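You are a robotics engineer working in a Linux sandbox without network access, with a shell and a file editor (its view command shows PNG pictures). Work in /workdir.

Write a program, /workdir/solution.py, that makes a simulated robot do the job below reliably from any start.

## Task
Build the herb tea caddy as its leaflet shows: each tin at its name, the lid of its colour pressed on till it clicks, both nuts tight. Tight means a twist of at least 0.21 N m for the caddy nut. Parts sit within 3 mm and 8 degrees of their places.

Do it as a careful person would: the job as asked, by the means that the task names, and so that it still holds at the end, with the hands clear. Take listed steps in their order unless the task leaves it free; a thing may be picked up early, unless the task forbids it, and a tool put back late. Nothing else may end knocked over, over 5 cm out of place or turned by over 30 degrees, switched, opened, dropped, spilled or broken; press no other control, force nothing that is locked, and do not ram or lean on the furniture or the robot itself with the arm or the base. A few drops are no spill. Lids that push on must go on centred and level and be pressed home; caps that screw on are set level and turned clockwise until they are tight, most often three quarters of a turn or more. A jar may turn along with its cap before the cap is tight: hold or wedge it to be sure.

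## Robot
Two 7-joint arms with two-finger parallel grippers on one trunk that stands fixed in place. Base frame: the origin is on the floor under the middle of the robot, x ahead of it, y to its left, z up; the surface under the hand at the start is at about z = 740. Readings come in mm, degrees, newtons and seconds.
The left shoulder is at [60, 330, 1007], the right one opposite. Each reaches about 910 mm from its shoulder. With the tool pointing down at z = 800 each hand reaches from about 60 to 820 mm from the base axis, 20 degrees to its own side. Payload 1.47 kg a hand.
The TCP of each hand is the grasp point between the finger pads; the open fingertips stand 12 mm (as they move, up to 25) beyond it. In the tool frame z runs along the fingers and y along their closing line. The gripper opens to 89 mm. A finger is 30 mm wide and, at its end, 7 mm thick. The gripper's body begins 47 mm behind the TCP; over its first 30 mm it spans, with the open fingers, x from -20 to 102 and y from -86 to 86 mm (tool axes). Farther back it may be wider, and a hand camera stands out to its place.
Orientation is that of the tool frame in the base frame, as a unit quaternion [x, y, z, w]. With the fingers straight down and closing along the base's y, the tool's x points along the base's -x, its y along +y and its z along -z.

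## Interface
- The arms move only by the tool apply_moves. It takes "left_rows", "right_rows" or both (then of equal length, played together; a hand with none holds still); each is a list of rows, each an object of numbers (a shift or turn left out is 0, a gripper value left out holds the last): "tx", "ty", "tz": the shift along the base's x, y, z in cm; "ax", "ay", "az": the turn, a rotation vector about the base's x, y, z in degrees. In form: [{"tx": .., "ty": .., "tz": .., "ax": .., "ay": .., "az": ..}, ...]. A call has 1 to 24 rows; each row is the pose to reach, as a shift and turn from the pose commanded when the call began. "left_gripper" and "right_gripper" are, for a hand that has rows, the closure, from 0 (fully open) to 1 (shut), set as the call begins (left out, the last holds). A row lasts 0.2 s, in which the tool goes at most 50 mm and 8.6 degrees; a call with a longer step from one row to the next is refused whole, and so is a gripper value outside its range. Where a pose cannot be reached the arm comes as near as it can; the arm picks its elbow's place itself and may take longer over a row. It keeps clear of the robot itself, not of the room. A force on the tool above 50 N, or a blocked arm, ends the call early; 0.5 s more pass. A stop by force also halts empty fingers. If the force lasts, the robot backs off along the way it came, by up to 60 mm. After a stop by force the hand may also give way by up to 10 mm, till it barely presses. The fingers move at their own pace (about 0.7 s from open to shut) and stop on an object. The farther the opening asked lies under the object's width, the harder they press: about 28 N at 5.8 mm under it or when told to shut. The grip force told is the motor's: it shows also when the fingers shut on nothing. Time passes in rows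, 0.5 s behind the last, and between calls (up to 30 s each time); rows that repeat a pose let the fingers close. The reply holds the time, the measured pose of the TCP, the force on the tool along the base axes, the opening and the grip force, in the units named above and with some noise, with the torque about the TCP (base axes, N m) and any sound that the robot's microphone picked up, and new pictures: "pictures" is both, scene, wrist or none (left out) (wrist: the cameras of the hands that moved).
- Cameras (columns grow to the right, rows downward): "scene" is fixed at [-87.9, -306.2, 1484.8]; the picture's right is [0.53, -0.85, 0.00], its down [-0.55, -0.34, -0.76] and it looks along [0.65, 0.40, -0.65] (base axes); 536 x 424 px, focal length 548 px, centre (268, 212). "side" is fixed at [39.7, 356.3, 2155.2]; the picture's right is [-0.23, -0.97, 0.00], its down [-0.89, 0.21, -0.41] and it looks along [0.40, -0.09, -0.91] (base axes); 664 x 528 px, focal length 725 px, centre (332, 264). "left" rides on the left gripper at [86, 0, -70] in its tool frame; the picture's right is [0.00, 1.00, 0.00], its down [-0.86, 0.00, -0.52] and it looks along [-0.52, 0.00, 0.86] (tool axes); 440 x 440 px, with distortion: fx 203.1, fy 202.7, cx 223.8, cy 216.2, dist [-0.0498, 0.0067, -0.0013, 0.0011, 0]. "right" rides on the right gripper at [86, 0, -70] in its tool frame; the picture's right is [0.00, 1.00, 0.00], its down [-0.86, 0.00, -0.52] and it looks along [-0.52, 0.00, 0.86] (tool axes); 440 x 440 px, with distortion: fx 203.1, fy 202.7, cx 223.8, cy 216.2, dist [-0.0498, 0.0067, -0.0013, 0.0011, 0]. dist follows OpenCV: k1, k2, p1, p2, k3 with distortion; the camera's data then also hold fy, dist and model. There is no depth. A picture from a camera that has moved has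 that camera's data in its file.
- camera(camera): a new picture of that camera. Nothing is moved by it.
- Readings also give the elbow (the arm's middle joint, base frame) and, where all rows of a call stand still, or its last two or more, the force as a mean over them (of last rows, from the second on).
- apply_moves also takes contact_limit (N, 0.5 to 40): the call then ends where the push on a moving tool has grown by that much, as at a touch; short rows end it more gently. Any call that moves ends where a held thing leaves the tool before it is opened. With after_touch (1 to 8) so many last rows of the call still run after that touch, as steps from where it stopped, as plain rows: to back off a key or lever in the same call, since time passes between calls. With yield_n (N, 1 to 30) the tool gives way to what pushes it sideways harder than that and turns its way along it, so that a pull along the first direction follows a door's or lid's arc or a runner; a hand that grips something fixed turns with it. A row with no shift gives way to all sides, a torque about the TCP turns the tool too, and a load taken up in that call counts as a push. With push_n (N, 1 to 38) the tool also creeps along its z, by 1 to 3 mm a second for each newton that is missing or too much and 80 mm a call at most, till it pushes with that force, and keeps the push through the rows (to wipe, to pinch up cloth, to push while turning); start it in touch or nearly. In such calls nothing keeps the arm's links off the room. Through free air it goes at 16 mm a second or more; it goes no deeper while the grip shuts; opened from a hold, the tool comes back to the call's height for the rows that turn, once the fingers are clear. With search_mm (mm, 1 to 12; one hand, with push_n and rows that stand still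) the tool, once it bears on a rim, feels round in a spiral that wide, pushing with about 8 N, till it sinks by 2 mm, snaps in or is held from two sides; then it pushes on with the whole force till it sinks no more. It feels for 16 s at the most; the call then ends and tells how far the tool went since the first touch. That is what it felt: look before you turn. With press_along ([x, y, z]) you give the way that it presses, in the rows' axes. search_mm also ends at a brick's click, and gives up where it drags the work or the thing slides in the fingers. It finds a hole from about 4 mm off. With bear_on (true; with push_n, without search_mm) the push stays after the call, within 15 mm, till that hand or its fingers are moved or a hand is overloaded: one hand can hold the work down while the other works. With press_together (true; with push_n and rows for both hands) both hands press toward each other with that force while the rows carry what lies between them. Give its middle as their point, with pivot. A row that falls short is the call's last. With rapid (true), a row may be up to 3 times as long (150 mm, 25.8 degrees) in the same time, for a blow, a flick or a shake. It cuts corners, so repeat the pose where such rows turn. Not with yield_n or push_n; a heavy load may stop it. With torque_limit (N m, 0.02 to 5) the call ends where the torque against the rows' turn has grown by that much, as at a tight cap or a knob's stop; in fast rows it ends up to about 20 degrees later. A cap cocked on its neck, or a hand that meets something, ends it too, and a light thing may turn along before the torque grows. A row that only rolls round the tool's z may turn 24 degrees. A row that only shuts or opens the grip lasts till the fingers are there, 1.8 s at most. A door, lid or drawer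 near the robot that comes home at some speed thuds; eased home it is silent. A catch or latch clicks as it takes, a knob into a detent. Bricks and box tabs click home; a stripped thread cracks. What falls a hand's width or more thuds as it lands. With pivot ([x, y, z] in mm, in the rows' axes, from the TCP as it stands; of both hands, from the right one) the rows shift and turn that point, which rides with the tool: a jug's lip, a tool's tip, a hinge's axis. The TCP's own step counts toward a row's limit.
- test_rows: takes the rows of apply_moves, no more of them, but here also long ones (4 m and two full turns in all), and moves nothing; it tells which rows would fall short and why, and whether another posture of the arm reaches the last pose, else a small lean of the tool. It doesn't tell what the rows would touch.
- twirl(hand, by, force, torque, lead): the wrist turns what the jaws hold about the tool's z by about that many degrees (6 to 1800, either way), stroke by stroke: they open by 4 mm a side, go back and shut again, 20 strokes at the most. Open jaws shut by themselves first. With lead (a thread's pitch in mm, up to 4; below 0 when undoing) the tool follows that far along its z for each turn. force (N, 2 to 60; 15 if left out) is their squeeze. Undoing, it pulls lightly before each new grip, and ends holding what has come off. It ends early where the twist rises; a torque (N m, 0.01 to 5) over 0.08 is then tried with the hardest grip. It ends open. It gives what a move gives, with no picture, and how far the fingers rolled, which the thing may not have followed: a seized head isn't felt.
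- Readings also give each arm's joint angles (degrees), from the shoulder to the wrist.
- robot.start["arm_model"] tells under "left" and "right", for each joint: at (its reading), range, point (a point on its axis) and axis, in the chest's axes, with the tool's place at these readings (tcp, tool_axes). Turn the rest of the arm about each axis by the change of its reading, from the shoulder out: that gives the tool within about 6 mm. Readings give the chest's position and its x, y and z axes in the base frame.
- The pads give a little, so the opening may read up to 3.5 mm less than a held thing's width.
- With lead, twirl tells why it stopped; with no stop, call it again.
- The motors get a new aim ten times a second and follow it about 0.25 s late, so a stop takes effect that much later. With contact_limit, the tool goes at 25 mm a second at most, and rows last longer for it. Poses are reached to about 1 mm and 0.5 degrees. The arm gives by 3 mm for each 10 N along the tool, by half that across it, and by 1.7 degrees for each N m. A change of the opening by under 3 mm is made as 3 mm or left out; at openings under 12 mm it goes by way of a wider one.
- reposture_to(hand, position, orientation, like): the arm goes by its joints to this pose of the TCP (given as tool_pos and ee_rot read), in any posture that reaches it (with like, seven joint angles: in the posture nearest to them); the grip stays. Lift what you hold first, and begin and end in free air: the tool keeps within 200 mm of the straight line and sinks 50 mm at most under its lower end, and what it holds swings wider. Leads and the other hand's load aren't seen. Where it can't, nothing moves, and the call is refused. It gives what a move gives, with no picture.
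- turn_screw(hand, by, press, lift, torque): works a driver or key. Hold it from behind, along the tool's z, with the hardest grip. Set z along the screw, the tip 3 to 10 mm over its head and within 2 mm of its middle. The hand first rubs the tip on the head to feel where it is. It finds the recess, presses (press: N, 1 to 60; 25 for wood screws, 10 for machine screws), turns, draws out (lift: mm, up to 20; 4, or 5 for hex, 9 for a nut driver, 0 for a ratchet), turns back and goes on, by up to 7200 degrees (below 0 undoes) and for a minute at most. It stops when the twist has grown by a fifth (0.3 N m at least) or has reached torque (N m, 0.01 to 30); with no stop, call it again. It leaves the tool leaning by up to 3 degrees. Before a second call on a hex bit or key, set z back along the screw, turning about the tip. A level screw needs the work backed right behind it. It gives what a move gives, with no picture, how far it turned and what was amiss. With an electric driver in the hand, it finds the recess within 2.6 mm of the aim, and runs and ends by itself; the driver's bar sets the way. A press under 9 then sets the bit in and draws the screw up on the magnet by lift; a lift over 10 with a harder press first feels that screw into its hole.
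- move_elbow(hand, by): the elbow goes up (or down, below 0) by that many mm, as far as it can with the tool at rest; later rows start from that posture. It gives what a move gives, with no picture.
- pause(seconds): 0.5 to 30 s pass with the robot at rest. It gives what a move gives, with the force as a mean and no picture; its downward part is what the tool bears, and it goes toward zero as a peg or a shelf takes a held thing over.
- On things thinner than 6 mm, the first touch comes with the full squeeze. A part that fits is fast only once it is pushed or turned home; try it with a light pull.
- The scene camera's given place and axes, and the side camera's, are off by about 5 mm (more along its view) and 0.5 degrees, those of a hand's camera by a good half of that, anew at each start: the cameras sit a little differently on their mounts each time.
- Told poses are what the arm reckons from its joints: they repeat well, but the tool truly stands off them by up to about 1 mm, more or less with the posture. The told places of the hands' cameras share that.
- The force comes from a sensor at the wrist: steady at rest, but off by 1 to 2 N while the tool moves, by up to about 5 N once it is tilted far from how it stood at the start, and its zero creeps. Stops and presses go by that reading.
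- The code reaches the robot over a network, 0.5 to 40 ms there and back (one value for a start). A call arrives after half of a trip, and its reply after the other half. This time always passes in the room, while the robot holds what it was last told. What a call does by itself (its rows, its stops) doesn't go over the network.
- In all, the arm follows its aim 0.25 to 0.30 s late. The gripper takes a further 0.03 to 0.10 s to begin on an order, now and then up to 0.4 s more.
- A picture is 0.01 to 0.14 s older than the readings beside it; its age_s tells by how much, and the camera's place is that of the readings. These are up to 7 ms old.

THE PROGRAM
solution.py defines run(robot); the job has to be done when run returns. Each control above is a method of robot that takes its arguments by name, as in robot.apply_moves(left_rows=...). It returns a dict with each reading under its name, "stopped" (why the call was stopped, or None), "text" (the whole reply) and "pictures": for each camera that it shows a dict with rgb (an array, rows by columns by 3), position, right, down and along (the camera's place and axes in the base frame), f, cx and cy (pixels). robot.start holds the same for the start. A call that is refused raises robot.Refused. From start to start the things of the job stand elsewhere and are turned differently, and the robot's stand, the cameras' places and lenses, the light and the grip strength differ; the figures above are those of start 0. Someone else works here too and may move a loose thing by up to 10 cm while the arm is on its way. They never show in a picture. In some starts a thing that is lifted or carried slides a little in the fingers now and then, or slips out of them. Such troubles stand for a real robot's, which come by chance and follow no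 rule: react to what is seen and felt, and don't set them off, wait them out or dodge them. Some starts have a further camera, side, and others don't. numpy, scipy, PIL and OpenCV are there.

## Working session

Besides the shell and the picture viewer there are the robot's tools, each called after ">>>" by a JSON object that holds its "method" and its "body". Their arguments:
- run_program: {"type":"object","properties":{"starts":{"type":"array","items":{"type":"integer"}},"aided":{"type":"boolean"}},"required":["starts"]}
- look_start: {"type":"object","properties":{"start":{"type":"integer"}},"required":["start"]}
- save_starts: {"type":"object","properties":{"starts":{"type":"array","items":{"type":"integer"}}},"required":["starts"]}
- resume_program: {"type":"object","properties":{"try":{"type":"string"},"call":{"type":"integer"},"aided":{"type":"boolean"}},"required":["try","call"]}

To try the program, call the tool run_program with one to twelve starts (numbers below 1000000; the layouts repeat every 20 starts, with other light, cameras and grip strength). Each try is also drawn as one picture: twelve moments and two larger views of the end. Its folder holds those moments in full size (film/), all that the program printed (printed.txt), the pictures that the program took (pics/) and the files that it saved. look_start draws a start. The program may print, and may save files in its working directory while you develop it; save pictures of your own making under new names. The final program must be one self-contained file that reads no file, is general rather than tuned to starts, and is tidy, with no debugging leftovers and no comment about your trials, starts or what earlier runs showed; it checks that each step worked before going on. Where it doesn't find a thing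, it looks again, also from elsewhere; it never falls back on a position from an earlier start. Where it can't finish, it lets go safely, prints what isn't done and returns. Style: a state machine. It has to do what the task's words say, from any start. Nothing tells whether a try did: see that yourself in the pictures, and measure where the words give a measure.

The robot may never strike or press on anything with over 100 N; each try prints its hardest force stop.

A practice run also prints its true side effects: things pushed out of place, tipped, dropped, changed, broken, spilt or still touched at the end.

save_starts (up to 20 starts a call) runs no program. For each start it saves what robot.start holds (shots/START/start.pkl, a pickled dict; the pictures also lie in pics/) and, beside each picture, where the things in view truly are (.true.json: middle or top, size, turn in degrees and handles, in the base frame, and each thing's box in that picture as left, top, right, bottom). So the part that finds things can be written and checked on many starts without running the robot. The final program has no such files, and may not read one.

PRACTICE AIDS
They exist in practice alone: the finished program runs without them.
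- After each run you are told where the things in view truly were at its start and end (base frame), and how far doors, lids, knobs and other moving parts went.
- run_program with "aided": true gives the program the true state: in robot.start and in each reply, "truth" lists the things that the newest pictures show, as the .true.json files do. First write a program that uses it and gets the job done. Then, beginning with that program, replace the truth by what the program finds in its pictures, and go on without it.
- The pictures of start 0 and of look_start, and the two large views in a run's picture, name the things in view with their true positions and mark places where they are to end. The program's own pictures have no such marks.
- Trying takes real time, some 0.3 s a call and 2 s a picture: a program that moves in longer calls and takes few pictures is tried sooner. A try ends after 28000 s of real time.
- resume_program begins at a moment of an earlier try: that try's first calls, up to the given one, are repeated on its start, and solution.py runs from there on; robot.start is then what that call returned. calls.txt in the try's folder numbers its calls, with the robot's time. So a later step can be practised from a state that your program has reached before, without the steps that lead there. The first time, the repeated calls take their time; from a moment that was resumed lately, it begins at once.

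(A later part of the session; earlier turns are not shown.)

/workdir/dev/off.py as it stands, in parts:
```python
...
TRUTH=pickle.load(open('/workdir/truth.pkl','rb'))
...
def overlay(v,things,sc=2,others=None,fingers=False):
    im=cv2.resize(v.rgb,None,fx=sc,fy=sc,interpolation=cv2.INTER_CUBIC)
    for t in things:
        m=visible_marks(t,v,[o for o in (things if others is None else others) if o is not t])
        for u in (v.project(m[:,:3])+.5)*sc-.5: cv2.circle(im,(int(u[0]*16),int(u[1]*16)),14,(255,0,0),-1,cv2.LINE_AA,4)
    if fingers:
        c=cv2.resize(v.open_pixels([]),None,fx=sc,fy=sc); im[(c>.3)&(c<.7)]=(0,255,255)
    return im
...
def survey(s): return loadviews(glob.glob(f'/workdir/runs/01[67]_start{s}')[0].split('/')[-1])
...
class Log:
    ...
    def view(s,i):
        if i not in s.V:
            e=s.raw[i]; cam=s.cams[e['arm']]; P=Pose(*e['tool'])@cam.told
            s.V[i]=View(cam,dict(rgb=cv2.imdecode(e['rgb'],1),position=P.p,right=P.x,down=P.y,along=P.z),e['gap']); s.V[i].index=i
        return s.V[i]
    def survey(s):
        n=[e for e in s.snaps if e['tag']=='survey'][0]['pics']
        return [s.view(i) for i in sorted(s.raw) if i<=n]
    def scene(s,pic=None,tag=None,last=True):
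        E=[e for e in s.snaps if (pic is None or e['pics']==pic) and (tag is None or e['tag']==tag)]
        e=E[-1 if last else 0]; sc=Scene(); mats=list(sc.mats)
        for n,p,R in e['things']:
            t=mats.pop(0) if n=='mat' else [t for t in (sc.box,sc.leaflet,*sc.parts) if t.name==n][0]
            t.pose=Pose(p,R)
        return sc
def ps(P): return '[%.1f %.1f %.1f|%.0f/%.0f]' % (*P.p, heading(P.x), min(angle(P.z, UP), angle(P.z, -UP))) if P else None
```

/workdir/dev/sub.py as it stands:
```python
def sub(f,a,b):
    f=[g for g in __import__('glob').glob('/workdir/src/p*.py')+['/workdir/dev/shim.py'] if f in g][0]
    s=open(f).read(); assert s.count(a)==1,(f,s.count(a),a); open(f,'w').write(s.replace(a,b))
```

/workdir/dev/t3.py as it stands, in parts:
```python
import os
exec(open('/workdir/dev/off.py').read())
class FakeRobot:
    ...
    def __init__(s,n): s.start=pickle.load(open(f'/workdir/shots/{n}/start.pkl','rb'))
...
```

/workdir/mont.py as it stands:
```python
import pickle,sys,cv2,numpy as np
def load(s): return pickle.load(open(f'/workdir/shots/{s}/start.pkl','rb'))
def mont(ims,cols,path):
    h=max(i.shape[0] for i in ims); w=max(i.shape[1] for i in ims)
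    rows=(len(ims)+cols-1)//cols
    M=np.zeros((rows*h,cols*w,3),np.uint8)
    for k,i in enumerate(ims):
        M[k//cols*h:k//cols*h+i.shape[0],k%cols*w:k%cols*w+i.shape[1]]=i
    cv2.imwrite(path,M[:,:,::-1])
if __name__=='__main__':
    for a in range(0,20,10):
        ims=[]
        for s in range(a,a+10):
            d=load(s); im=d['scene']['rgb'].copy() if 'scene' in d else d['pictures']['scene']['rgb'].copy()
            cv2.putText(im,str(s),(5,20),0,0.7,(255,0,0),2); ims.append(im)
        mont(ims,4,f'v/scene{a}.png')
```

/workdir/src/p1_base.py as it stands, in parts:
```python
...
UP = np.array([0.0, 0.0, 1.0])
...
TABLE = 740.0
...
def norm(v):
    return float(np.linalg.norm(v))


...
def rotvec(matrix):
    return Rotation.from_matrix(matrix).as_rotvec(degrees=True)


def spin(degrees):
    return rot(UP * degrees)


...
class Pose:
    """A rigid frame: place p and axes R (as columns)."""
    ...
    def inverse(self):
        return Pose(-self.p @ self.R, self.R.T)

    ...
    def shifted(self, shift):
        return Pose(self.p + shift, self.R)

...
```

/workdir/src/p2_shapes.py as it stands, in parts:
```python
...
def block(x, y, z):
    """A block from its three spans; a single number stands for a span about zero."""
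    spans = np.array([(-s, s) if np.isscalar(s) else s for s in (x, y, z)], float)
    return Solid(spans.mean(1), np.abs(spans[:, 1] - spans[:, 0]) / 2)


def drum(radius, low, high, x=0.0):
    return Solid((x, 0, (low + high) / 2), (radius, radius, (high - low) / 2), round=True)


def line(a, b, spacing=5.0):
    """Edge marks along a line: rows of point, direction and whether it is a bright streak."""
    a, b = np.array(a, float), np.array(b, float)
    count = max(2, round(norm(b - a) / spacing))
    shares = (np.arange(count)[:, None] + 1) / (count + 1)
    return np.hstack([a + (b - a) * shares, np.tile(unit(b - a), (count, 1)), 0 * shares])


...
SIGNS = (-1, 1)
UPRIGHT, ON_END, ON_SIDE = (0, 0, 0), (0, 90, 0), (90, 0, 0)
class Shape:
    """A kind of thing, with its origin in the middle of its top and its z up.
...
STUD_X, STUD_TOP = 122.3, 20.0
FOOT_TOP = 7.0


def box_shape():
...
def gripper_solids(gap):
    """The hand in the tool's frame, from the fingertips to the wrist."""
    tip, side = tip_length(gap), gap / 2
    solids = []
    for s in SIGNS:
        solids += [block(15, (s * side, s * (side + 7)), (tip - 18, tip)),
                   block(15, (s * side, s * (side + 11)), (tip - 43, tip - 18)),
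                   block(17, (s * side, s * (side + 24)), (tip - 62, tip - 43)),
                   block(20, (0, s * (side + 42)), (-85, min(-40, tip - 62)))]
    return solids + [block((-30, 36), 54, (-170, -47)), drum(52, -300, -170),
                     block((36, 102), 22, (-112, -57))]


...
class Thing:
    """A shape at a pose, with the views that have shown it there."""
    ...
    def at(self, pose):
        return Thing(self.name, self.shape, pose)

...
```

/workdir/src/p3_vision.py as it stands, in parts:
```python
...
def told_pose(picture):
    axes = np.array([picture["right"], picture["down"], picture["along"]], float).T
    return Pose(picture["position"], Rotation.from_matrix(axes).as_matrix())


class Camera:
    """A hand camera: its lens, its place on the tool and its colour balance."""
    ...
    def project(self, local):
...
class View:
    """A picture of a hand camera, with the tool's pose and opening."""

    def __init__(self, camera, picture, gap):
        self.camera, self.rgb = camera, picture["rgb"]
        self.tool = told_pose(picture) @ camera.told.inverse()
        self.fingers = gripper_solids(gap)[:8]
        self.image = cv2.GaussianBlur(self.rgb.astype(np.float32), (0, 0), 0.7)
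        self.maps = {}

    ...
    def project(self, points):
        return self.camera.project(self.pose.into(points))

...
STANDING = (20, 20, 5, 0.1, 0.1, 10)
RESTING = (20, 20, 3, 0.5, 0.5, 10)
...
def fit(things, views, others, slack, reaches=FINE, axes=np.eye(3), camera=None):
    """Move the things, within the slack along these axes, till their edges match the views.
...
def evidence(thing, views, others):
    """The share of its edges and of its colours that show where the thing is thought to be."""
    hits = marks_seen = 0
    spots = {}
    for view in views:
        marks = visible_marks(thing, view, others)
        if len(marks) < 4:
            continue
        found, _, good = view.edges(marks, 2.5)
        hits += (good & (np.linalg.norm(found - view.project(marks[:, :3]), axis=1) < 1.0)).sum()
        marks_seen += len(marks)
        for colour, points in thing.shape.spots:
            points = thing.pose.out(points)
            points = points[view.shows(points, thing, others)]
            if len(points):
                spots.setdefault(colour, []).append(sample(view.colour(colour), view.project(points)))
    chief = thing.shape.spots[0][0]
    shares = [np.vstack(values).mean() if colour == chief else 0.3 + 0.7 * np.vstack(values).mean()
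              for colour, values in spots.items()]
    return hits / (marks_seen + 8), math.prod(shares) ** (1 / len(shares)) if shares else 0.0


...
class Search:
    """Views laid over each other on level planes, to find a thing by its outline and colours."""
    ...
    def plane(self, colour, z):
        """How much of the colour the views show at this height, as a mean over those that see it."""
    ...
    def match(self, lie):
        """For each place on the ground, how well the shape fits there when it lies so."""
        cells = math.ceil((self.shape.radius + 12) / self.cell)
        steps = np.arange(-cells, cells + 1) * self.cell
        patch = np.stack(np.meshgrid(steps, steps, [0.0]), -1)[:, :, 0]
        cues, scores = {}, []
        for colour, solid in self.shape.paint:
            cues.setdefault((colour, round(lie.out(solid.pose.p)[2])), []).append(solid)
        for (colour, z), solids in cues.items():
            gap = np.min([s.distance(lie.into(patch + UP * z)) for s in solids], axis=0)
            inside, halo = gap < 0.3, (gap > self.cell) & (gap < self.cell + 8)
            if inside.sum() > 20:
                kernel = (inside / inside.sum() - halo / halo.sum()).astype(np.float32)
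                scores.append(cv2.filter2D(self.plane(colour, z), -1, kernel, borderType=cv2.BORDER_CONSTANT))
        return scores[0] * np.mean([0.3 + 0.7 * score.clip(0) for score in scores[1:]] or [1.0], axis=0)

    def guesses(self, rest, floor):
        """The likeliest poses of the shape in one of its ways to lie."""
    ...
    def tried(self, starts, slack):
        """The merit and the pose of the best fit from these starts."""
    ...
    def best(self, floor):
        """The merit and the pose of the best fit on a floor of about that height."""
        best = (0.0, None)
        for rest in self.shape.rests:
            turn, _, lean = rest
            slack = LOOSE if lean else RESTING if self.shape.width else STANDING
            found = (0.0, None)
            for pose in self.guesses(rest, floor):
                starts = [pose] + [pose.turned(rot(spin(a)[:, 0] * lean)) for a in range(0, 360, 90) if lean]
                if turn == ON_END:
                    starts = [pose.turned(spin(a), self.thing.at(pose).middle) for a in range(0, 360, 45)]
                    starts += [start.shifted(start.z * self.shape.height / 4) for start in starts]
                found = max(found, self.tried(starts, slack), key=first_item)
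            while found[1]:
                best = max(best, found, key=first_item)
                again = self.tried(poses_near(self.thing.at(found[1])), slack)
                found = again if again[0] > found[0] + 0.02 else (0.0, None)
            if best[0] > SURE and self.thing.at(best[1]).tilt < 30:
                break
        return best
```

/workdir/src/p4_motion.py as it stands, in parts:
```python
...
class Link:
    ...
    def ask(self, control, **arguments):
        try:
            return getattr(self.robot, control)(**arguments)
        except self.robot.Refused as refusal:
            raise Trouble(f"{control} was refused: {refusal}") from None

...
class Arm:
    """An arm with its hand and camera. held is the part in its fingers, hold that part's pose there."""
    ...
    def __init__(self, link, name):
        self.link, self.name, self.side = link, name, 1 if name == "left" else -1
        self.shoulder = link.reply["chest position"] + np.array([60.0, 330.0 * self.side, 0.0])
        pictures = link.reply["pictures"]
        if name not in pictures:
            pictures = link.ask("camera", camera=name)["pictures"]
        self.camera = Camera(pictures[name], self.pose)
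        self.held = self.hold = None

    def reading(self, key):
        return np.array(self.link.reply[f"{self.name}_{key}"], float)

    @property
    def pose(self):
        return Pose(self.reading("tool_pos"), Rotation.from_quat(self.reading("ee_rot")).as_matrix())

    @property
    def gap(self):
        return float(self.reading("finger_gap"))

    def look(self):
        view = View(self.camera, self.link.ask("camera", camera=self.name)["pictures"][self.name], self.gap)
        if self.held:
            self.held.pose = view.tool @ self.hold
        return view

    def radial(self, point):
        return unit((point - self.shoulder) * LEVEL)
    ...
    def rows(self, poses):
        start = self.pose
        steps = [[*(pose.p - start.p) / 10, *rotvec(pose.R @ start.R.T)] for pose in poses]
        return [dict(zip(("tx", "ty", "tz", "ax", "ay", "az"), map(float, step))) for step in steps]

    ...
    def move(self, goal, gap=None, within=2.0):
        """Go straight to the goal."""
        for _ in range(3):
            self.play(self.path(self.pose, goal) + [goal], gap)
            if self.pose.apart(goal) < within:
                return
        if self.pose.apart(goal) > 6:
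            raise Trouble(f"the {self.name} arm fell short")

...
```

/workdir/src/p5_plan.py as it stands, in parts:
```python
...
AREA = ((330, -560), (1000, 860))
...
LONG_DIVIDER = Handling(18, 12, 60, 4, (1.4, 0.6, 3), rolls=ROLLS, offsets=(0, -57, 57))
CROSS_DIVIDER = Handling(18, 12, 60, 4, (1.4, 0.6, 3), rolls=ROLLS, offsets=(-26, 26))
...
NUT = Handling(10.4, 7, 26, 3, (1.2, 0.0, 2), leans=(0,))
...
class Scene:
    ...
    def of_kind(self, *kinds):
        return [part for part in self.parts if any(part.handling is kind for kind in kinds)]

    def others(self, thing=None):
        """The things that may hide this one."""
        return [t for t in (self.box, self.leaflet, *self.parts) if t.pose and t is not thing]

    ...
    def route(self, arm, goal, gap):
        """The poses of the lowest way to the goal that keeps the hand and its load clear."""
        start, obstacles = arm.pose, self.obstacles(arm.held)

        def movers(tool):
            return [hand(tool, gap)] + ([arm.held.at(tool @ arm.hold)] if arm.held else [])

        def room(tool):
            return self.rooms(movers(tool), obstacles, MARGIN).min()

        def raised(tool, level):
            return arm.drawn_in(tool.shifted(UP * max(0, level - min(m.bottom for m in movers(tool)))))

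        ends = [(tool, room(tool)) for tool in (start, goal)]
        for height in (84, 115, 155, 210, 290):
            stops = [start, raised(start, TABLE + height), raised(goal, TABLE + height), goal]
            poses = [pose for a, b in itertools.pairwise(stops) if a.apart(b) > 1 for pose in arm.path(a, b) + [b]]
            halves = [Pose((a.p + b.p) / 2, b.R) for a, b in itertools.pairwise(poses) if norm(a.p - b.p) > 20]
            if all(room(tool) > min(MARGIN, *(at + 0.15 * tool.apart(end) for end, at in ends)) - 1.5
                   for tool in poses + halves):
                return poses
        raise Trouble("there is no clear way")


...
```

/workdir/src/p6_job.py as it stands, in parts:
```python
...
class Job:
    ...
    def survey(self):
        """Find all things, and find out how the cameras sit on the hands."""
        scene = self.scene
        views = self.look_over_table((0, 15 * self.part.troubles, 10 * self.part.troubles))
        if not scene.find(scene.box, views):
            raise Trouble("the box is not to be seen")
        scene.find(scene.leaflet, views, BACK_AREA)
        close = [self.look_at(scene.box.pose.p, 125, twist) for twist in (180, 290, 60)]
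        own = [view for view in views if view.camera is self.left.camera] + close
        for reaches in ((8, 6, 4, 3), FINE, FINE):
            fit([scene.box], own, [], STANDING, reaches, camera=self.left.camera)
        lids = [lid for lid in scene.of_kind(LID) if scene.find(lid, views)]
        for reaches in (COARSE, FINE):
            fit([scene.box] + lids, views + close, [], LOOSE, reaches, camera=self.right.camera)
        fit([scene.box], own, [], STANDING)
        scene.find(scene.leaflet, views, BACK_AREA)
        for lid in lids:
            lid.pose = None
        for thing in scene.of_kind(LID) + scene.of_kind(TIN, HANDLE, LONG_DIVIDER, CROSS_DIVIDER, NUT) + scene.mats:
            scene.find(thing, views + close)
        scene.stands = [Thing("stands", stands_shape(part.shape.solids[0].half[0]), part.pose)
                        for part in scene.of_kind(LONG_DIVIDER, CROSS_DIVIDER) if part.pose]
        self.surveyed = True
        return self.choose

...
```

View /tmp/b.png

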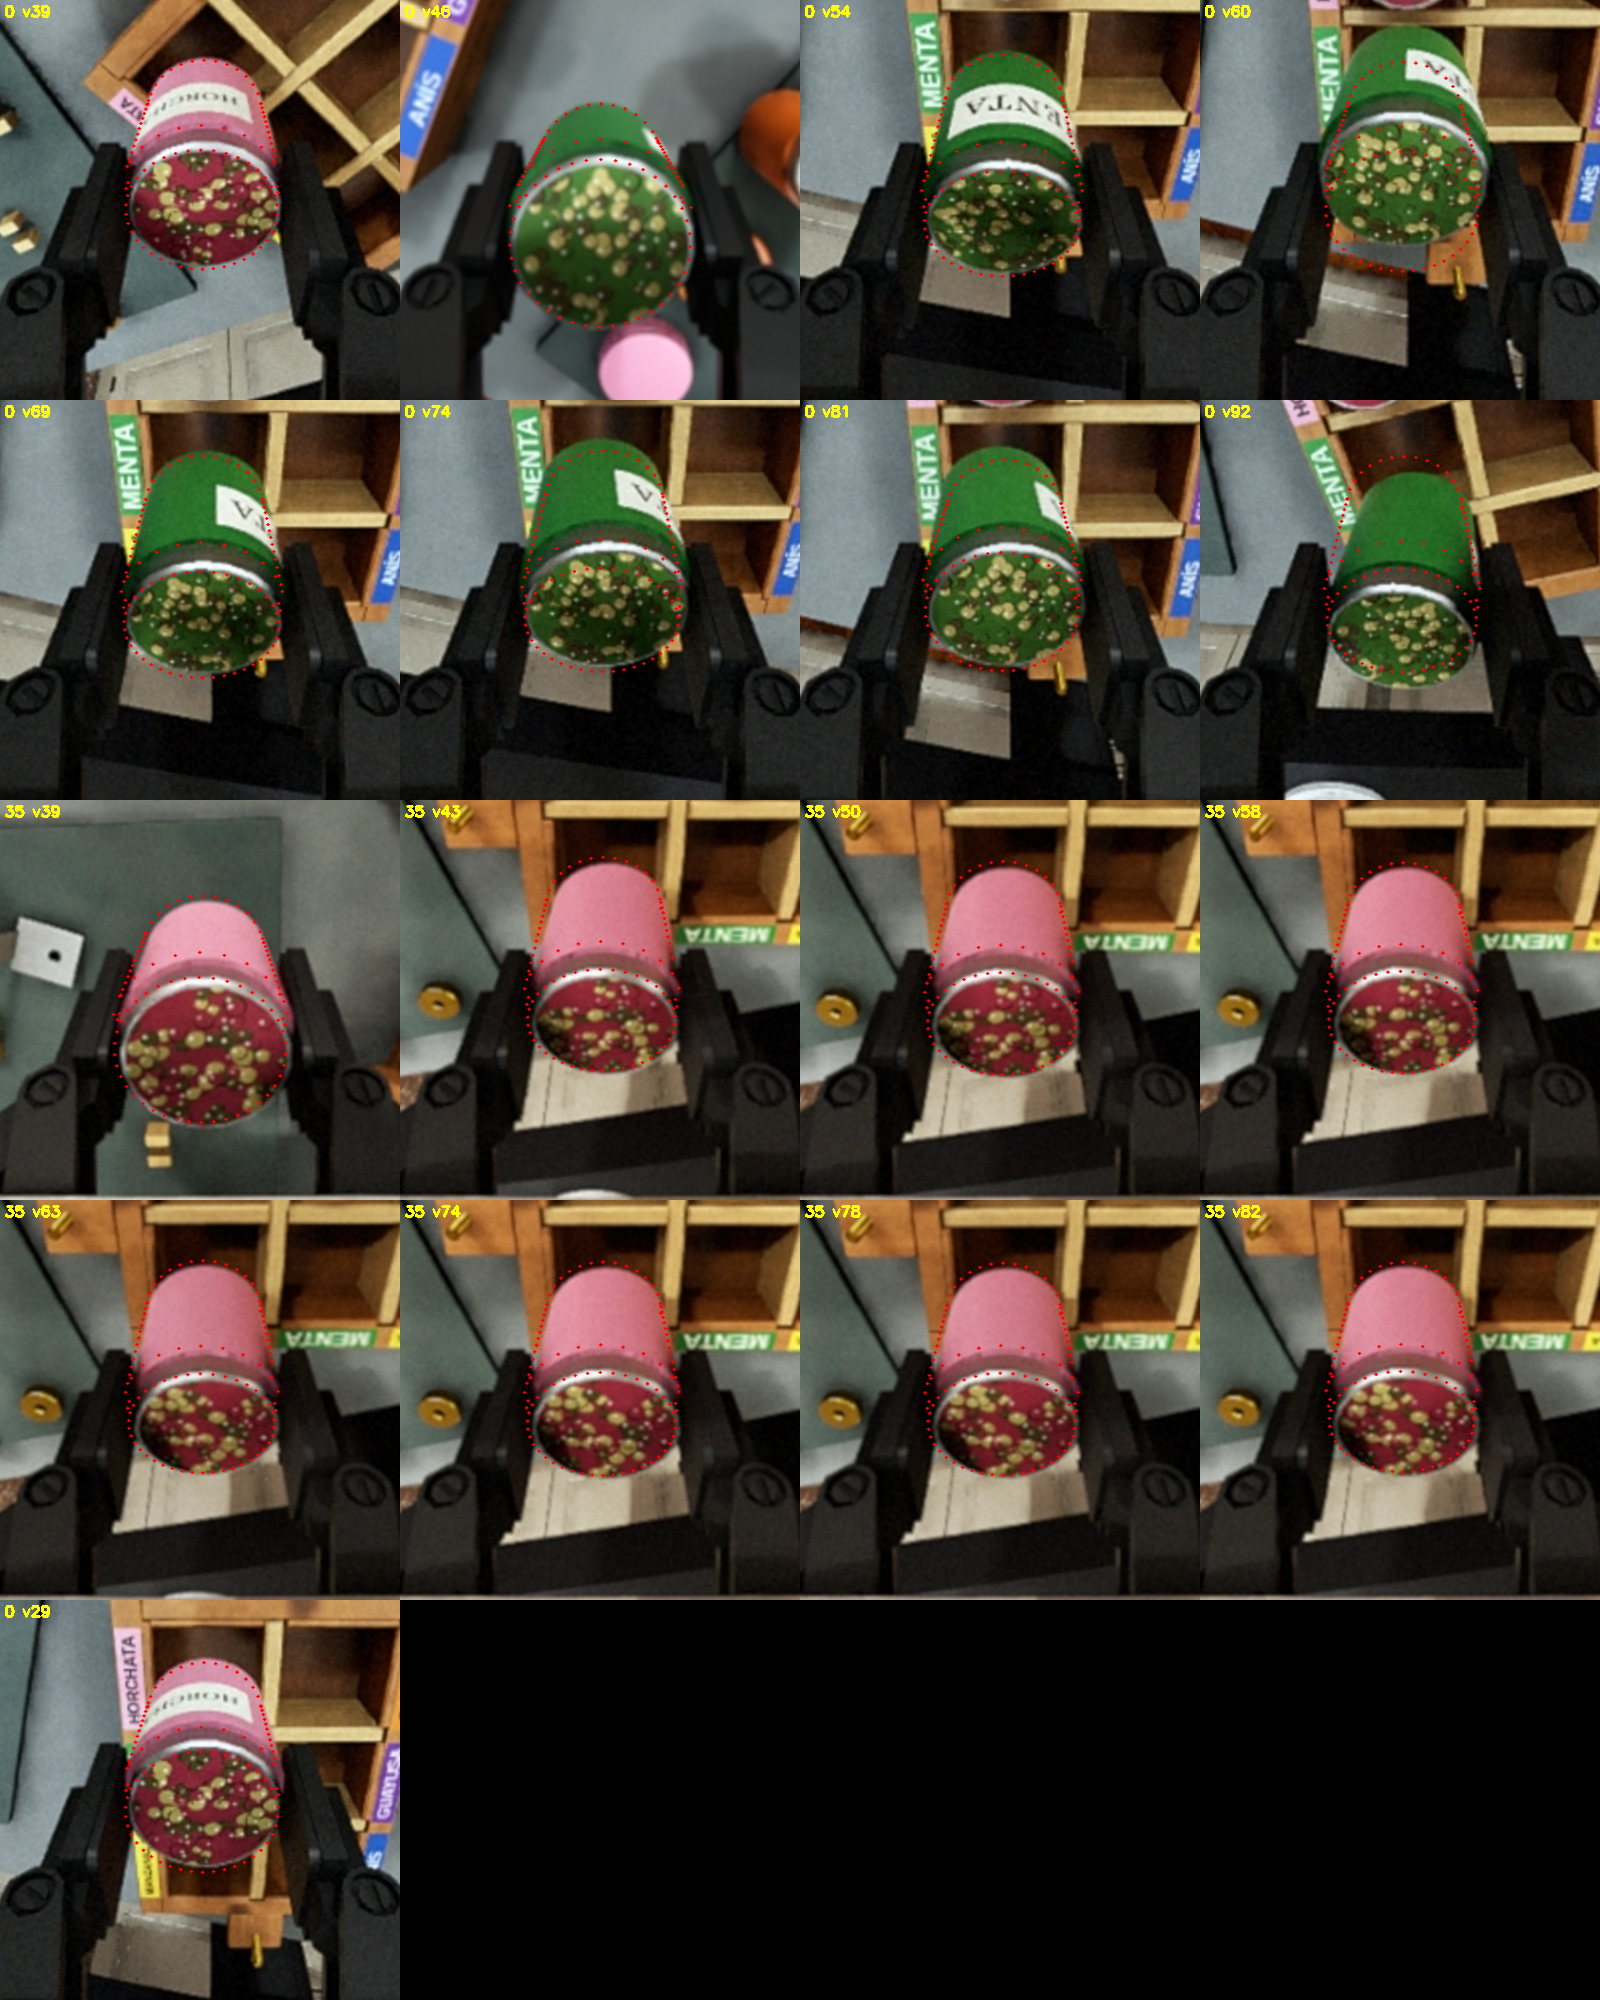

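View /tmp/a.png

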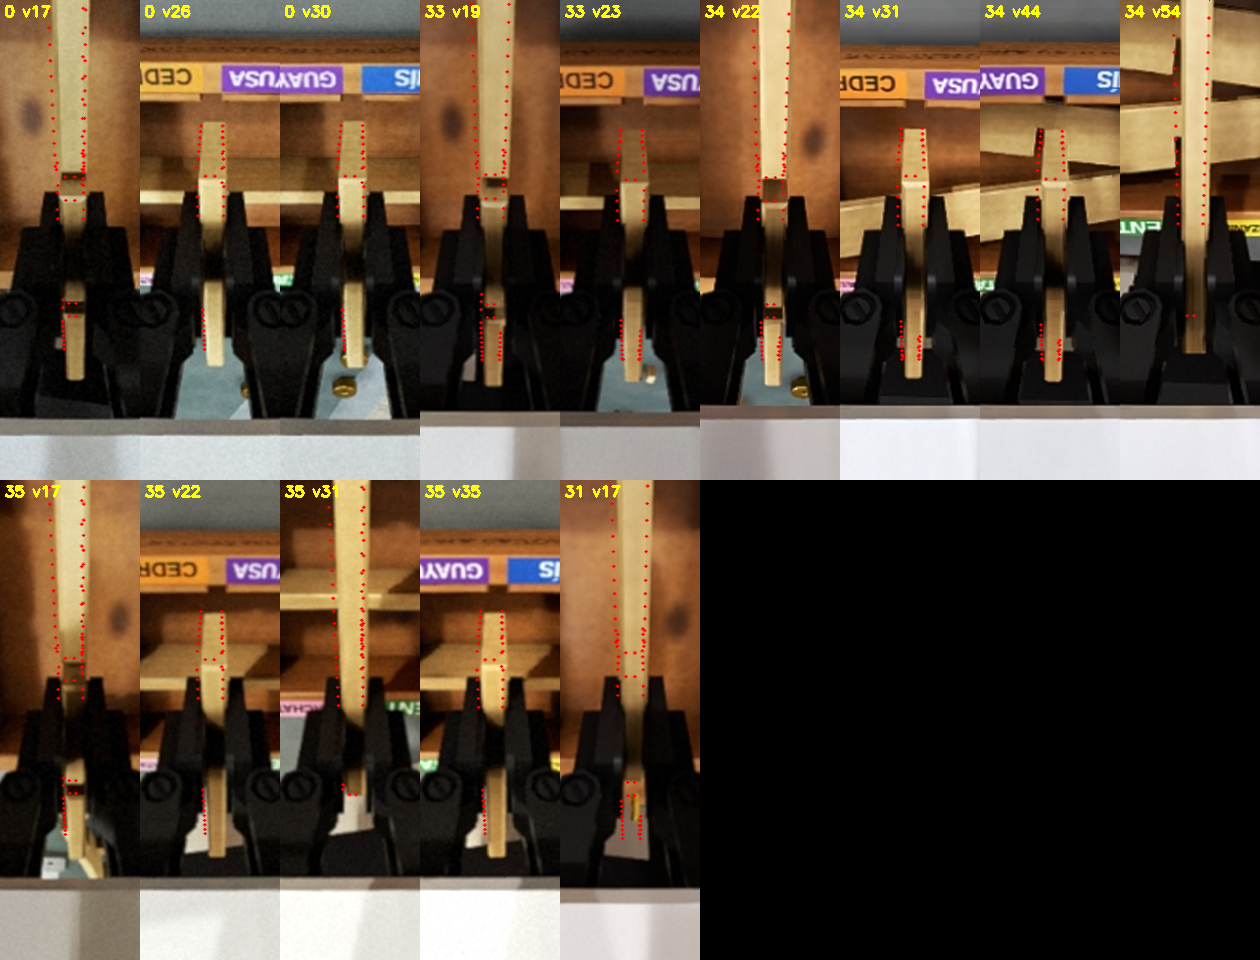

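```bash
cd /workdir && cp -r src /tmp/src_021 && cat > /tmp/e.py <<'E'
exec(open('/workdir/dev/sub.py').read())
# fingers
sub('p2','''block(20, (0, s * (side + 42)), (-85, min(-40, tip - 62)))]
    return solids + [block((-30, 36), 54, (-170, -47)), drum(52, -300, -170),
                     block((36, 102), 22, (-112, -57))]
''','''block(20, (s * 10, s * (side + 42)), (-85, min(-40, tip - 62)))]
    return solids + [PALM, drum(52, -300, -170), block((36, 102), 22, (-112, -57))]


def open_fingers_shape():
    """The palm, and those edges of the open fingers that the hand's camera sees."""
    marks = []
    for s in SIGNS:
        marks += [line((-15, s * 44.7, -20), (-15, s * 44.7, 9), 2),
                  line((-13, s * 45.7, 12), (13, s * 45.7, 12), 2),
                  line((15, s * 46.5, 9.6), (15, s * 50, 9.6), 0.5),
                  line((15, s * 52, -3), (15, s * 52, 11), 1.5)]
    return Shape([PALM], marks)
''')
sub('p2','''FOOT_TOP = 7.0
''','''FOOT_TOP = 7.0
PALM = block((-30, 36), 54, (-170, -47))
''')
sub('p3','''    def __init__(self, camera, picture, gap):
        self.camera, self.rgb = camera, picture["rgb"]
        self.tool = told_pose(picture) @ camera.told.inverse()
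        self.fingers = gripper_solids(gap)[:8]
''','''    def __init__(self, camera, rgb, tool, fingers):
        self.camera, self.rgb, self.tool, self.fingers = camera, rgb, tool, fingers
''')
sub('p3','''"""A picture of a hand camera, with the tool's pose and opening."""''','''"""A picture of a hand camera, with the tool's pose and the solids of its fingers."""''')
sub('p4','''        self.camera = Camera(pictures[name], self.pose)
        self.held = self.hold = None
''','''        self.offset = Pose()
        self.camera = Camera(pictures[name], self.pose)
        self.held = self.hold = None
''')
sub('p4','''    @property
    def pose(self):
        return Pose(self.reading("tool_pos"), Rotation.from_quat(self.reading("ee_rot")).as_matrix())
''','''    @property
    def told(self):
        return Pose(self.reading("tool_pos"), Rotation.from_quat(self.reading("ee_rot")).as_matrix())

    @property
    def pose(self):
        return self.told @ self.offset
''')
sub('p4','''        view = View(self.camera, self.link.ask("camera", camera=self.name)["pictures"][self.name], self.gap)
        if self.held:
            self.held.pose = view.tool @ self.hold
        return view
''','''        picture = self.link.ask("camera", camera=self.name)["pictures"][self.name]
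        tool = told_pose(picture) @ self.camera.told.inverse() @ self.offset
        if self.held:
            self.held.pose = tool @ self.hold
        return View(self.camera, picture["rgb"], tool, gripper_solids(self.gap)[:8])

    def find_fingers(self, views):
        """Move the tool's frame to where these views of the open hand show the fingers."""
        blurred = View(self.camera, np.mean([view.rgb for view in views], axis=0), Pose(), [])
        fingers = Thing("fingers", open_fingers_shape(), Pose())
        fit([fingers], [blurred], [], (2, 2, 1, 0.01, 0.01, 0.01), (5, 3, 2, 1.5))
        self.offset = self.offset @ fingers.pose
        self.camera.mount = fingers.pose.inverse() @ self.camera.mount
        for view in views:
            view.tool = view.tool @ fingers.pose
''')
sub('p4','''        start = self.pose
        steps = [[*(pose.p - start.p) / 10, *rotvec(pose.R @ start.R.T)] for pose in poses]
''','''        start, told = self.told, [pose @ self.offset.inverse() for pose in poses]
        steps = [[*(pose.p - start.p) / 10, *rotvec(pose.R @ start.R.T)] for pose in told]
''')
sub('p6','''        fit([scene.box], own, [], STANDING)
''','''        fit([scene.box], own, [], STANDING)
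        for arm in (self.left, self.right):
            arm.find_fingers([view for view in views + close if view.camera is arm.camera])
''')
sub('p3','''        for _ in range(3):
            k, row, column''','''        for _ in range(3 if self.shape.round else 6):
            k, row, column''')
sub('p5','for height in (84, 115, 155, 210, 290):','for height in (105, 150, 210, 290):')
E
python /tmp/e.py; python - <<'E'
s=open('/workdir/dev/off.py').read()
s=s.replace("""            e=s.raw[i]; cam=s.cams[e['arm']]; P=Pose(*e['tool'])@cam.told
            s.V[i]=View(cam,dict(rgb=cv2.imdecode(e['rgb'],1),position=P.p,right=P.x,down=P.y,along=P.z),e['gap']); s.V[i].index=i
""","""            e=s.raw[i]; cam=s.cams[e['arm']]; P=Pose(*e['tool'])
            if 'offset' in e: P=P@Pose(e['offset']).inverse()@Pose(s.snaps[-1]['cams'][e['arm']]['offset'])
            s.V[i]=View(cam,cv2.imdecode(e['rgb'],1),P,gripper_solids(e['gap'])[:8]); s.V[i].index=i; s.V[i].gap=e['gap']; s.V[i].truth=e.get('truth')
""")
open('/workdir/dev/off.py','w').write(s)
E
export OMP_NUM_THREADS=1 OPENBLAS_NUM_THREADS=1; cat > /tmp/t.py <<'E'
exec(open('/workdir/dev/off.py').read())
np.set_printoptions(precision=2)
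for run in ['018','021_start0','021_start31','021_start33','021_start34','021_start35','019_start22','019_start27']:
    L=Log(run); V=L.survey()
    for n in ('left','right'):
        a=Arm.__new__(Arm); a.camera=L.cams[n]; a.offset=Pose(); a.find_fingers([v for v in V if v.camera is a.camera]); print(run,n,a.offset.p,end='  ')
    print()
E
python /tmp/t.py; cat dev/t3.py; FIND=1 python dev/t3.py 021_start31
```

```text
018 left [ 0.79  0.78 -0.76]  018 right [ 1.84 -0.43 -0.6 ]  
021_start0 left [ 0.85  0.77 -0.18]  021_start0 right [ 1.57  0.16 -0.33]  
021_start31 left [-0.81  1.14  0.36]  021_start31 right [-0.33  0.61  0.47]  
021_start33 left [ 0.35  1.16 -0.34]  021_start33 right [-0.37  0.8  -0.15]  
021_start34 left [ 0.34  1.35 -0.26]  021_start34 right [-0.03  0.13 -0.06]  
021_start35 left [-0.77  1.24  0.45]  021_start35 right [0.54 1.63 0.77]  
019_start22 left [-1.    0.24  0.39]  019_start22 right [0.55 1.05 0.57]  
019_start27 left [-0.57 -0.41  0.5 ]  019_start27 right [-0.6   2.    0.52]  
import os
exec(open('/workdir/dev/off.py').read())
class FakeRobot:
    Refused=KeyError
    def __init__(s,n): s.start=pickle.load(open(f'/workdir/shots/{n}/start.pkl','rb'))
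for run in sys.argv[1:]:
    LG=Log(run); s=LG.start%20
    link=Link(FakeRobot(s)); L,R=Arm(link,'left'),Arm(link,'right'); t0=time.time(); V=LG.survey()
    sc=LG.scene(tag='survey',last=False); pl=Planner(sc,L,R)
    if os.environ.get('FIND'):
        ALL=sc.of_kind(LID) + sc.of_kind(TIN, HANDLE, LONG_DIVIDER, CROSS_DIVIDER, NUT) + sc.mats
        for t in ALL: t.pose=None
        for t in ALL: sc.find(t,V)
    out=[]
    for t in [sc.box,sc.leaflet]+sc.parts+sc.mats:
        n=t.name.replace('first ','').replace('second ','')
        T=[q for q in TRUTH[s] if myname(q['name'])==n]
        if not t.pose: out.append('MISSING '+n); continue
        e,cc=evidence(t,V,sc.others(t))
        if T:
            q=min(T,key=lambda q:norm(q['centre']-t.middle)); d=norm(q['centre']-t.middle-(UP*10 if n=='box' else 0))
            if d>4 or abs(t.tilt-q['tilt'])>4 or e*cc<.4: out.append('%s d%.0f t%.0f m%.2f'%(n,d,t.tilt-q['tilt'],e*cc))
        elif e*cc<.35: out.append('%s m%.2f'%(n,e*cc))
    print(LG.start,'%.0fs'%(time.time()-t0),out)
    sc.stands = [Thing("stands", stands_shape(part.shape.solids[0].half[0]), part.pose) for part in sc.of_kind(LONG_DIVIDER, CROSS_DIVIDER) if part.pose]
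    if not pl.box_in_reach(sc.box.pose):
        g=pl.box_shift(); print('  shift',g.p-sc.box.pose.p,heading(g.x)-heading(sc.box.pose.x)); sc.box.pose=g
    for part in sc.parts:
        if not part.pose: continue
        for it in range(4):
            t0=time.time()
            try: p=pl.plan(part)
            except Trouble as e: print('  !!',e); break
            tool=part.pose@p.grip
            if len(sys.argv)==2 or part.tilt>40 or it>1 or p.gap<part.shape.width+19:
                end=p.spot and p.spot@centred(part,p.grip.inverse()).inverse()
                print('  %s %s %s tool %s tw%.0f slack%.0f pitch%.0f gap%.0f spot %s %s %.1fs' % (part.name, ps(part.pose),p.arm.name, ps(tool), p.arm.twist(tool), p.arm.slack(tool), angle(p.grip.z, -UP), p.gap, ps(p.spot), end and 'cost %.0f tw%.0f lean dir %.0f'%(p.cost,p.arm.twist(end),wrap(heading(end.z)-heading(p.arm.radial(end.p)))), time.time() - t0))
            if not p.spot: break
            part.pose=p.spot
        part.seat=part.place; sc.carry_along()
31 58s ['long divider d80 t1 m0.63', 'cross divider d89 t0 m0.72', 'cross divider d84 t0 m0.28', 'yellow lid d3 t-10 m0.74']
  long divider [661.9 566.7 786.8|88/1] left tool [661.8 566.6 793.6|88/1] tw247 slack76 pitch0 gap28 spot None None 0.0s
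  first cross divider [583.6 601.2 788.4|88/0] left tool [584.4 627.2 795.2|88/0] tw239 slack117 pitch0 gap28 spot None None 0.0s
  second cross divider [585.0 533.6 775.1|89/0] left tool [584.5 507.6 781.9|89/0] tw250 slack165 pitch0 gap28 spot None None 0.0s
  pink tin [744.4 40.5 809.7|0/0] left tool [742.1 41.9 815.8|-30/8] tw173 slack10 pitch8 gap66 spot None None 0.1s
  green tin [787.8 -30.8 809.6|-0/0] left tool [782.4 -27.8 795.5|-30/24] tw176 slack7 pitch24 gap66 spot [676.5 129.8 800.0|162/0] cost 14 tw180 lean dir 0 1.2s
  green tin [676.5 129.8 800.0|162/0] left tool [676.5 129.8 804.2|-18/0] tw180 slack70 pitch0 gap66 spot None None 0.1s
  yellow tin [794.5 -146.7 810.3|0/1] right tool [790.4 -147.9 797.0|15/15] tw181 slack30 pitch16 gap66 spot [628.5 117.8 800.0|-142/0] cost 5 tw180 lean dir 0 0.4s
  yellow tin [628.5 117.8 800.0|-142/0] left tool [628.5 117.8 804.2|-22/0] tw179 slack111 pitch0 gap66 spot None None 0.1s
  orange tin [675.1 31.4 809.4|0/1] left tool [675.1 31.4 813.6|-30/1] tw176 slack36 pitch0 gap66 spot None None 0.1s
  purple tin [677.1 -51.2 809.1|-0/0] left tool [674.8 -49.9 815.2|-30/8] tw182 slack29 pitch8 gap66 spot None None 0.2s
  blue tin [678.4 -271.3 762.8|-91/89] right tool [678.8 -253.3 773.9|-91/41] tw82 slack97 pitch48 gap66 spot [628.5 117.8 800.0|-142/0] cost 43 tw180 lean dir 0 1.6s
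  blue tin [628.5 117.8 800.0|-142/0] left tool [628.5 117.8 804.2|-22/0] tw179 slack111 pitch0 gap66 spot None None 0.2s
  pink lid [516.9 27.9 763.5|-0/1] left tool [517.1 28.0 775.2|15/1] tw228 slack171 pitch0 gap69 spot None None 0.2s
  green lid [518.5 -54.2 763.2|0/1] left tool [518.6 -54.1 775.0|0/1] tw220 slack121 pitch0 gap69 spot None None 0.3s
  yellow lid [520.9 -190.4 758.1|1/8] left tool [521.1 -191.6 772.0|-119/3] tw109 slack9 pitch8 gap69 spot None None 0.4s
  orange lid [594.8 29.5 763.5|-1/0] left tool [594.8 29.5 775.3|-31/0] tw179 slack108 pitch0 gap69 spot None None 0.2s
  purple lid [596.6 -52.7 763.1|-0/1] left tool [596.5 -52.6 774.8|-0/1] tw215 slack63 pitch0 gap69 spot None None 0.3s
  blue lid [596.2 -181.8 763.3|-0/1] left tool [594.8 -179.4 776.9|-60/9] tw163 slack16 pitch8 gap69 spot None None 0.2s
  handle [725.7 590.5 831.4|80/0] left tool [725.2 587.5 840.3|80/8] tw239 slack21 pitch8 gap38 spot None None 0.0s
  first nut [505.9 479.7 763.0|0/0] left tool [506.0 479.6 777.4|0/0] tw162 slack249 pitch0 gap47 spot None None 0.0s
  second nut [484.6 586.7 762.2|-0/0] left tool [484.6 586.7 776.6|15/0] tw164 slack224 pitch0 gap47 spot None None 0.0s
```

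```bash
cd /workdir && export OMP_NUM_THREADS=1 OPENBLAS_NUM_THREADS=1; cat > /tmp/t.py <<'E'
exec(open('/workdir/dev/off.py').read())
L=Log('021_start31'); V=L.survey(); sc=L.scene(tag='survey',last=False)
print([ (q['name'],q['centre'],q['yaw']) for q in TRUTH[11] if 'div' in q['name'] or 'handle' in q['name']])
for t in sc.of_kind(LONG_DIVIDER,CROSS_DIVIDER,NUT)+sc.mats: t.pose=None
t=sc.parts[0]; S=Search(t,V,sc.others(t),*AREA)
for rest in t.shape.rests:
    for g in S.guesses(rest,TABLE+6):
        m,p=S.tried([g],RESTING); print(rest,ps(g),round(m,2),ps(p), p and evidence(t.at(p),V,S.others))
q=[q for q in TRUTH[11] if q['name']=='long divider'][0]
m,p=S.tried([Pose(np.add(q['centre'],UP*18),spin(q['yaw']))],RESTING); print(m,ps(p))
im=np.dstack([S.plane('pale',764)]*3); im=cv2.resize((im*255).astype(np.uint8),None,fx=2,fy=2); cv2.imwrite('/tmp/b.png',im[500:])
mont([overlay(V[i],[t.at(p)],1) for i in (5,6,7,9)],4,'/tmp/a.png')
E
python /tmp/t.py
```

```text
[('long divider', [582.0, 571.0, 767.0], -92.0), ('cross divider', [664.0, 640.0, 767.0], -92.0), ('cross divider', [659.0, 496.0, 767.0], -92.0), ('caddy handle', [725.0, 590.0, 790.0], -99.0)]
((0, 0, 0), 180, 0) [585.0 589.0 782.5|93/0] 0.34 [584.8 587.3 781.3|91/1] (np.float64(0.403921568627451), np.float32(0.8462918))
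((0, 0, 0), 180, 0) [585.0 529.0 782.5|87/0] 0.37 [580.7 529.2 786.2|88/0] (np.float64(0.529276693455798), np.float32(0.67790896))
((0, 0, 0), 180, 0) [666.0 631.0 782.5|87/0] 0.56 [663.8 624.6 788.9|88/0] (np.float64(0.674863387978142), np.float32(0.8284723))
((0, 0, 0), 180, 0) [657.0 508.0 782.5|87/0] 0.47 [660.0 510.0 785.3|88/0] (np.float64(0.6198501872659176), np.float32(0.75831455))
((0, 0, 0), 180, 0) [585.0 649.0 782.5|93/0] 0.32 [585.1 646.3 787.9|88/0] (np.float64(0.4918032786885246), np.float32(0.65698075))
((0, 0, 0), 180, 0) [663.0 568.0 782.5|93/0] 0.59 [661.9 563.8 785.8|88/0] (np.float64(0.655210643015521), np.float32(0.899985))
((90, 0, 0), 360, 0) [600.2 576.0 750.0|87/90] 0.14 [600.9 577.4 741.1|87/90] (np.float64(0.3333333333333333), np.float32(0.39771307))
((90, 0, 0), 360, 0) [684.2 528.0 750.0|87/90] 0.11 [687.6 524.3 747.2|93/90] (np.float64(0.24549549549549549), np.float32(0.41548917))
((90, 0, 0), 360, 0) [687.2 615.0 750.0|87/90] 0.15 [685.6 616.5 752.2|87/90] (np.float64(0.33900709219858155), np.float32(0.43798193))
((90, 0, 0), 360, 0) [690.2 675.0 750.0|87/90] 0.12 [688.0 671.5 752.4|87/90] (np.float64(0.3416666666666667), np.float32(0.35994098))
((90, 0, 0), 360, 0) [681.2 468.0 750.0|87/90] 0.06 [688.5 464.6 743.5|93/90] (np.float64(0.18439716312056736), np.float32(0.30446035))
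((90, 0, 0), 360, 0) [603.2 636.0 750.0|87/90] 0.1 [604.9 634.9 746.2|88/90] (np.float64(0.296875), np.float32(0.33395264))
0.7452923577501328 [582.2 571.9 786.4|-92/1]
```

View /tmp/a.png

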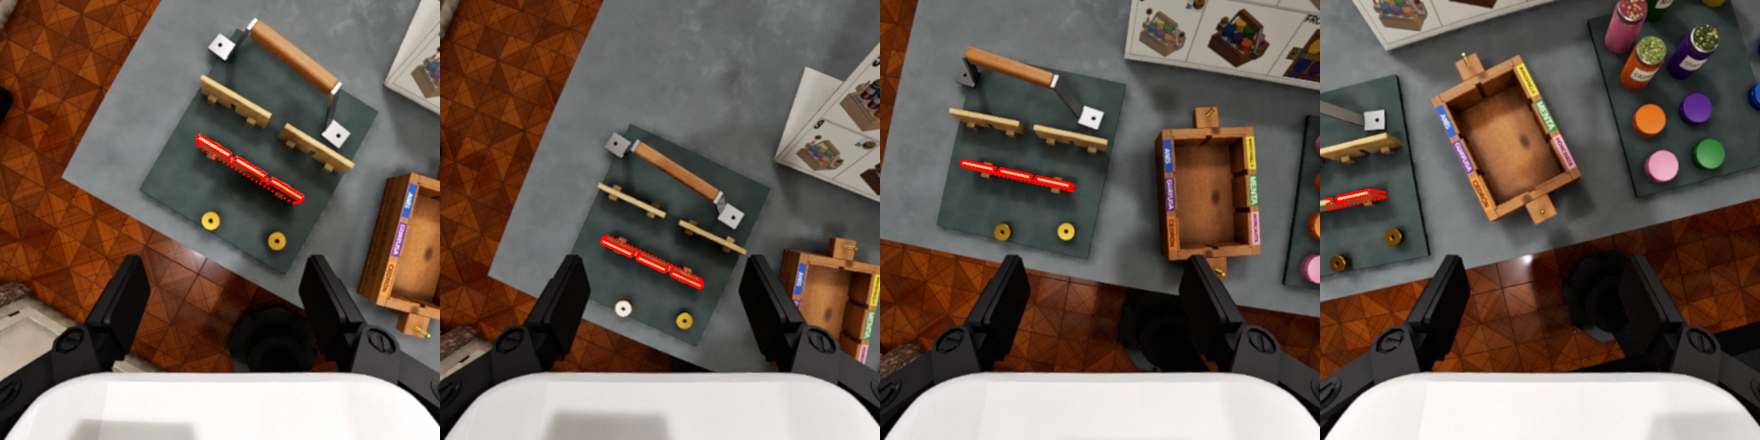

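```bash
cd /workdir && export OMP_NUM_THREADS=1 OPENBLAS_NUM_THREADS=1; cat > /tmp/e.py <<'E'
exec(open('/workdir/dev/sub.py').read())
sub('p3','''            if inside.sum() > 20:
                kernel''','''            if inside.sum() > 20:
                side = np.round(np.arctan2(*np.gradient(gap)) * 2 / math.pi).astype(int) % 4
                halo = halo / np.sqrt(1 + np.bincount(side[halo], minlength=4)[side])
                kernel''')
sub('p3','for _ in range(3 if self.shape.round else 6):','for _ in range(3 if self.shape.round else 4):')
E
python /tmp/e.py; python /tmp/t.py | head -5; sed -i 's|halo = halo / np.sqrt(1 + np.bincount(side\[halo\], minlength=4)\[side\])|halo = halo / (1 + np.bincount(side[halo], minlength=4)[side])|' src/p3_vision.py;  python /tmp/t.py | head -5
```

```text
[('long divider', [582.0, 571.0, 767.0], -92.0), ('cross divider', [664.0, 640.0, 767.0], -92.0), ('cross divider', [659.0, 496.0, 767.0], -92.0), ('caddy handle', [725.0, 590.0, 790.0], -99.0)]
((0, 0, 0), 180, 0) [582.0 562.0 782.5|93/0] 0.58 [581.9 563.2 786.6|88/1] (np.float64(0.6654088050314465), np.float32(0.86679006))
((0, 0, 0), 180, 0) [585.0 622.0 782.5|93/0] 0.41 [584.3 625.1 787.9|88/0] (np.float64(0.541795665634675), np.float32(0.7540463))
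((0, 0, 0), 180, 0) [660.0 523.0 782.5|93/0] 0.62 [660.6 527.0 785.4|88/0] (np.float64(0.7206759443339961), np.float32(0.865103))
((0, 0, 0), 180, 0) [666.0 631.0 782.5|87/0] 0.56 [663.8 624.6 788.9|88/0] (np.float64(0.674863387978142), np.float32(0.8284723))
[('long divider', [582.0, 571.0, 767.0], -92.0), ('cross divider', [664.0, 640.0, 767.0], -92.0), ('cross divider', [659.0, 496.0, 767.0], -92.0), ('caddy handle', [725.0, 590.0, 790.0], -99.0)]
((0, 0, 0), 180, 0) [582.0 562.0 782.5|93/0] 0.58 [581.9 563.2 786.6|88/1] (np.float64(0.6654088050314465), np.float32(0.86679006))
((0, 0, 0), 180, 0) [660.0 481.0 782.5|81/0] 0.3 [658.7 476.6 785.4|88/0] (np.float64(0.49483648881239245), np.float32(0.60098636))
((0, 0, 0), 180, 0) [663.0 658.0 782.5|81/0] 0.18 [664.5 661.6 786.1|83/0] (np.float64(0.30066445182724255), np.float32(0.6099105))
((0, 0, 0), 180, 0) [585.0 622.0 782.5|93/0] 0.41 [584.3 625.1 787.9|88/0] (np.float64(0.541795665634675), np.float32(0.7540463))
```

```bash
cd /workdir && export OMP_NUM_THREADS=1 OPENBLAS_NUM_THREADS=1; cat > /tmp/e.py <<'E'
exec(open('/workdir/dev/sub.py').read())
sub('p3','''    hits = marks_seen = 0
    spots = {}
''','''    hits, counts, spots = np.zeros(3), np.zeros(3), {}
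''')
sub('p3','''        hits += (good & (np.linalg.norm(found - view.project(marks[:, :3]), axis=1) < 1.0)).sum()
        marks_seen += len(marks)
''','''        good &= np.linalg.norm(found - view.project(marks[:, :3]), axis=1) < 1.0
        ways = np.abs(marks[:, 3:6] @ thing.pose.R).argmax(1)
        hits += np.bincount(ways[good], minlength=3)
        counts += np.bincount(ways, minlength=3)
''')
sub('p3','''    return hits / (marks_seen + 8), math.prod(shares) ** (1 / len(shares)) if shares else 0.0
''','''    if not shares:
        return 0.0, 0.0
    weights = np.sqrt(counts)
    edges = np.prod(((hits + 0.5) / (counts + 2)) ** (weights / weights.sum()))
    return edges, math.prod(shares) ** (1 / len(shares))
''')
sub('p3','''    """The share of its edges and of its colours that show where the thing is thought to be."""''','''    """The share of its edges and of its colours that show where the thing is thought to be.

    The edges along each of its axes are counted apart, so that the many long ones cannot make up for the ends.
    """''')
sub('p3','''                if turn == ON_END:
''','''                if self.shape.width and not self.shape.round:
                    starts += [pose.shifted(pose.x * s * 9) for s in SIGNS]
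                if turn == ON_END:
''')
sub('p3','for _ in range(3 if self.shape.round else 4):','for _ in range(3):')
E
python /tmp/e.py; (FIND=1 python dev/t3.py 021_start31 021_start33 019_start21 019_start22 019_start23 019_start24 019_start25 | grep '^[0-9]' > /tmp/o1 &  FIND=1 python dev/t3.py 019_start26 019_start27 019_start28 019_start29 019_start30 021_start34 021_start35 | grep '^[0-9]' > /tmp/o2; wait); cat /tmp/o1 /tmp/o2
```

```text
31 60s ['yellow lid d3 t-10 m0.76']
33 58s []
21 53s ['leaflet m0.10', 'cross divider d26 t0 m0.58', 'mat m0.32']
22 50s ['yellow lid d2 t-5 m0.89']
23 49s ['leaflet m0.29']
24 54s ['leaflet m0.17', 'mat m0.34']
25 58s ['cross divider d59 t0 m0.51']
26 68s ['leaflet m0.28', 'cross divider d58 t1 m0.50']
27 59s ['leaflet m0.23', 'mat m0.35']
28 55s ['leaflet m0.23']
29 54s ['leaflet m0.27']
30 55s ['leaflet m0.10']
34 52s ['blue tin d17 t0 m0.31']
35 46s ['yellow lid d4 t-9 m0.93', 'mat m0.34']
```

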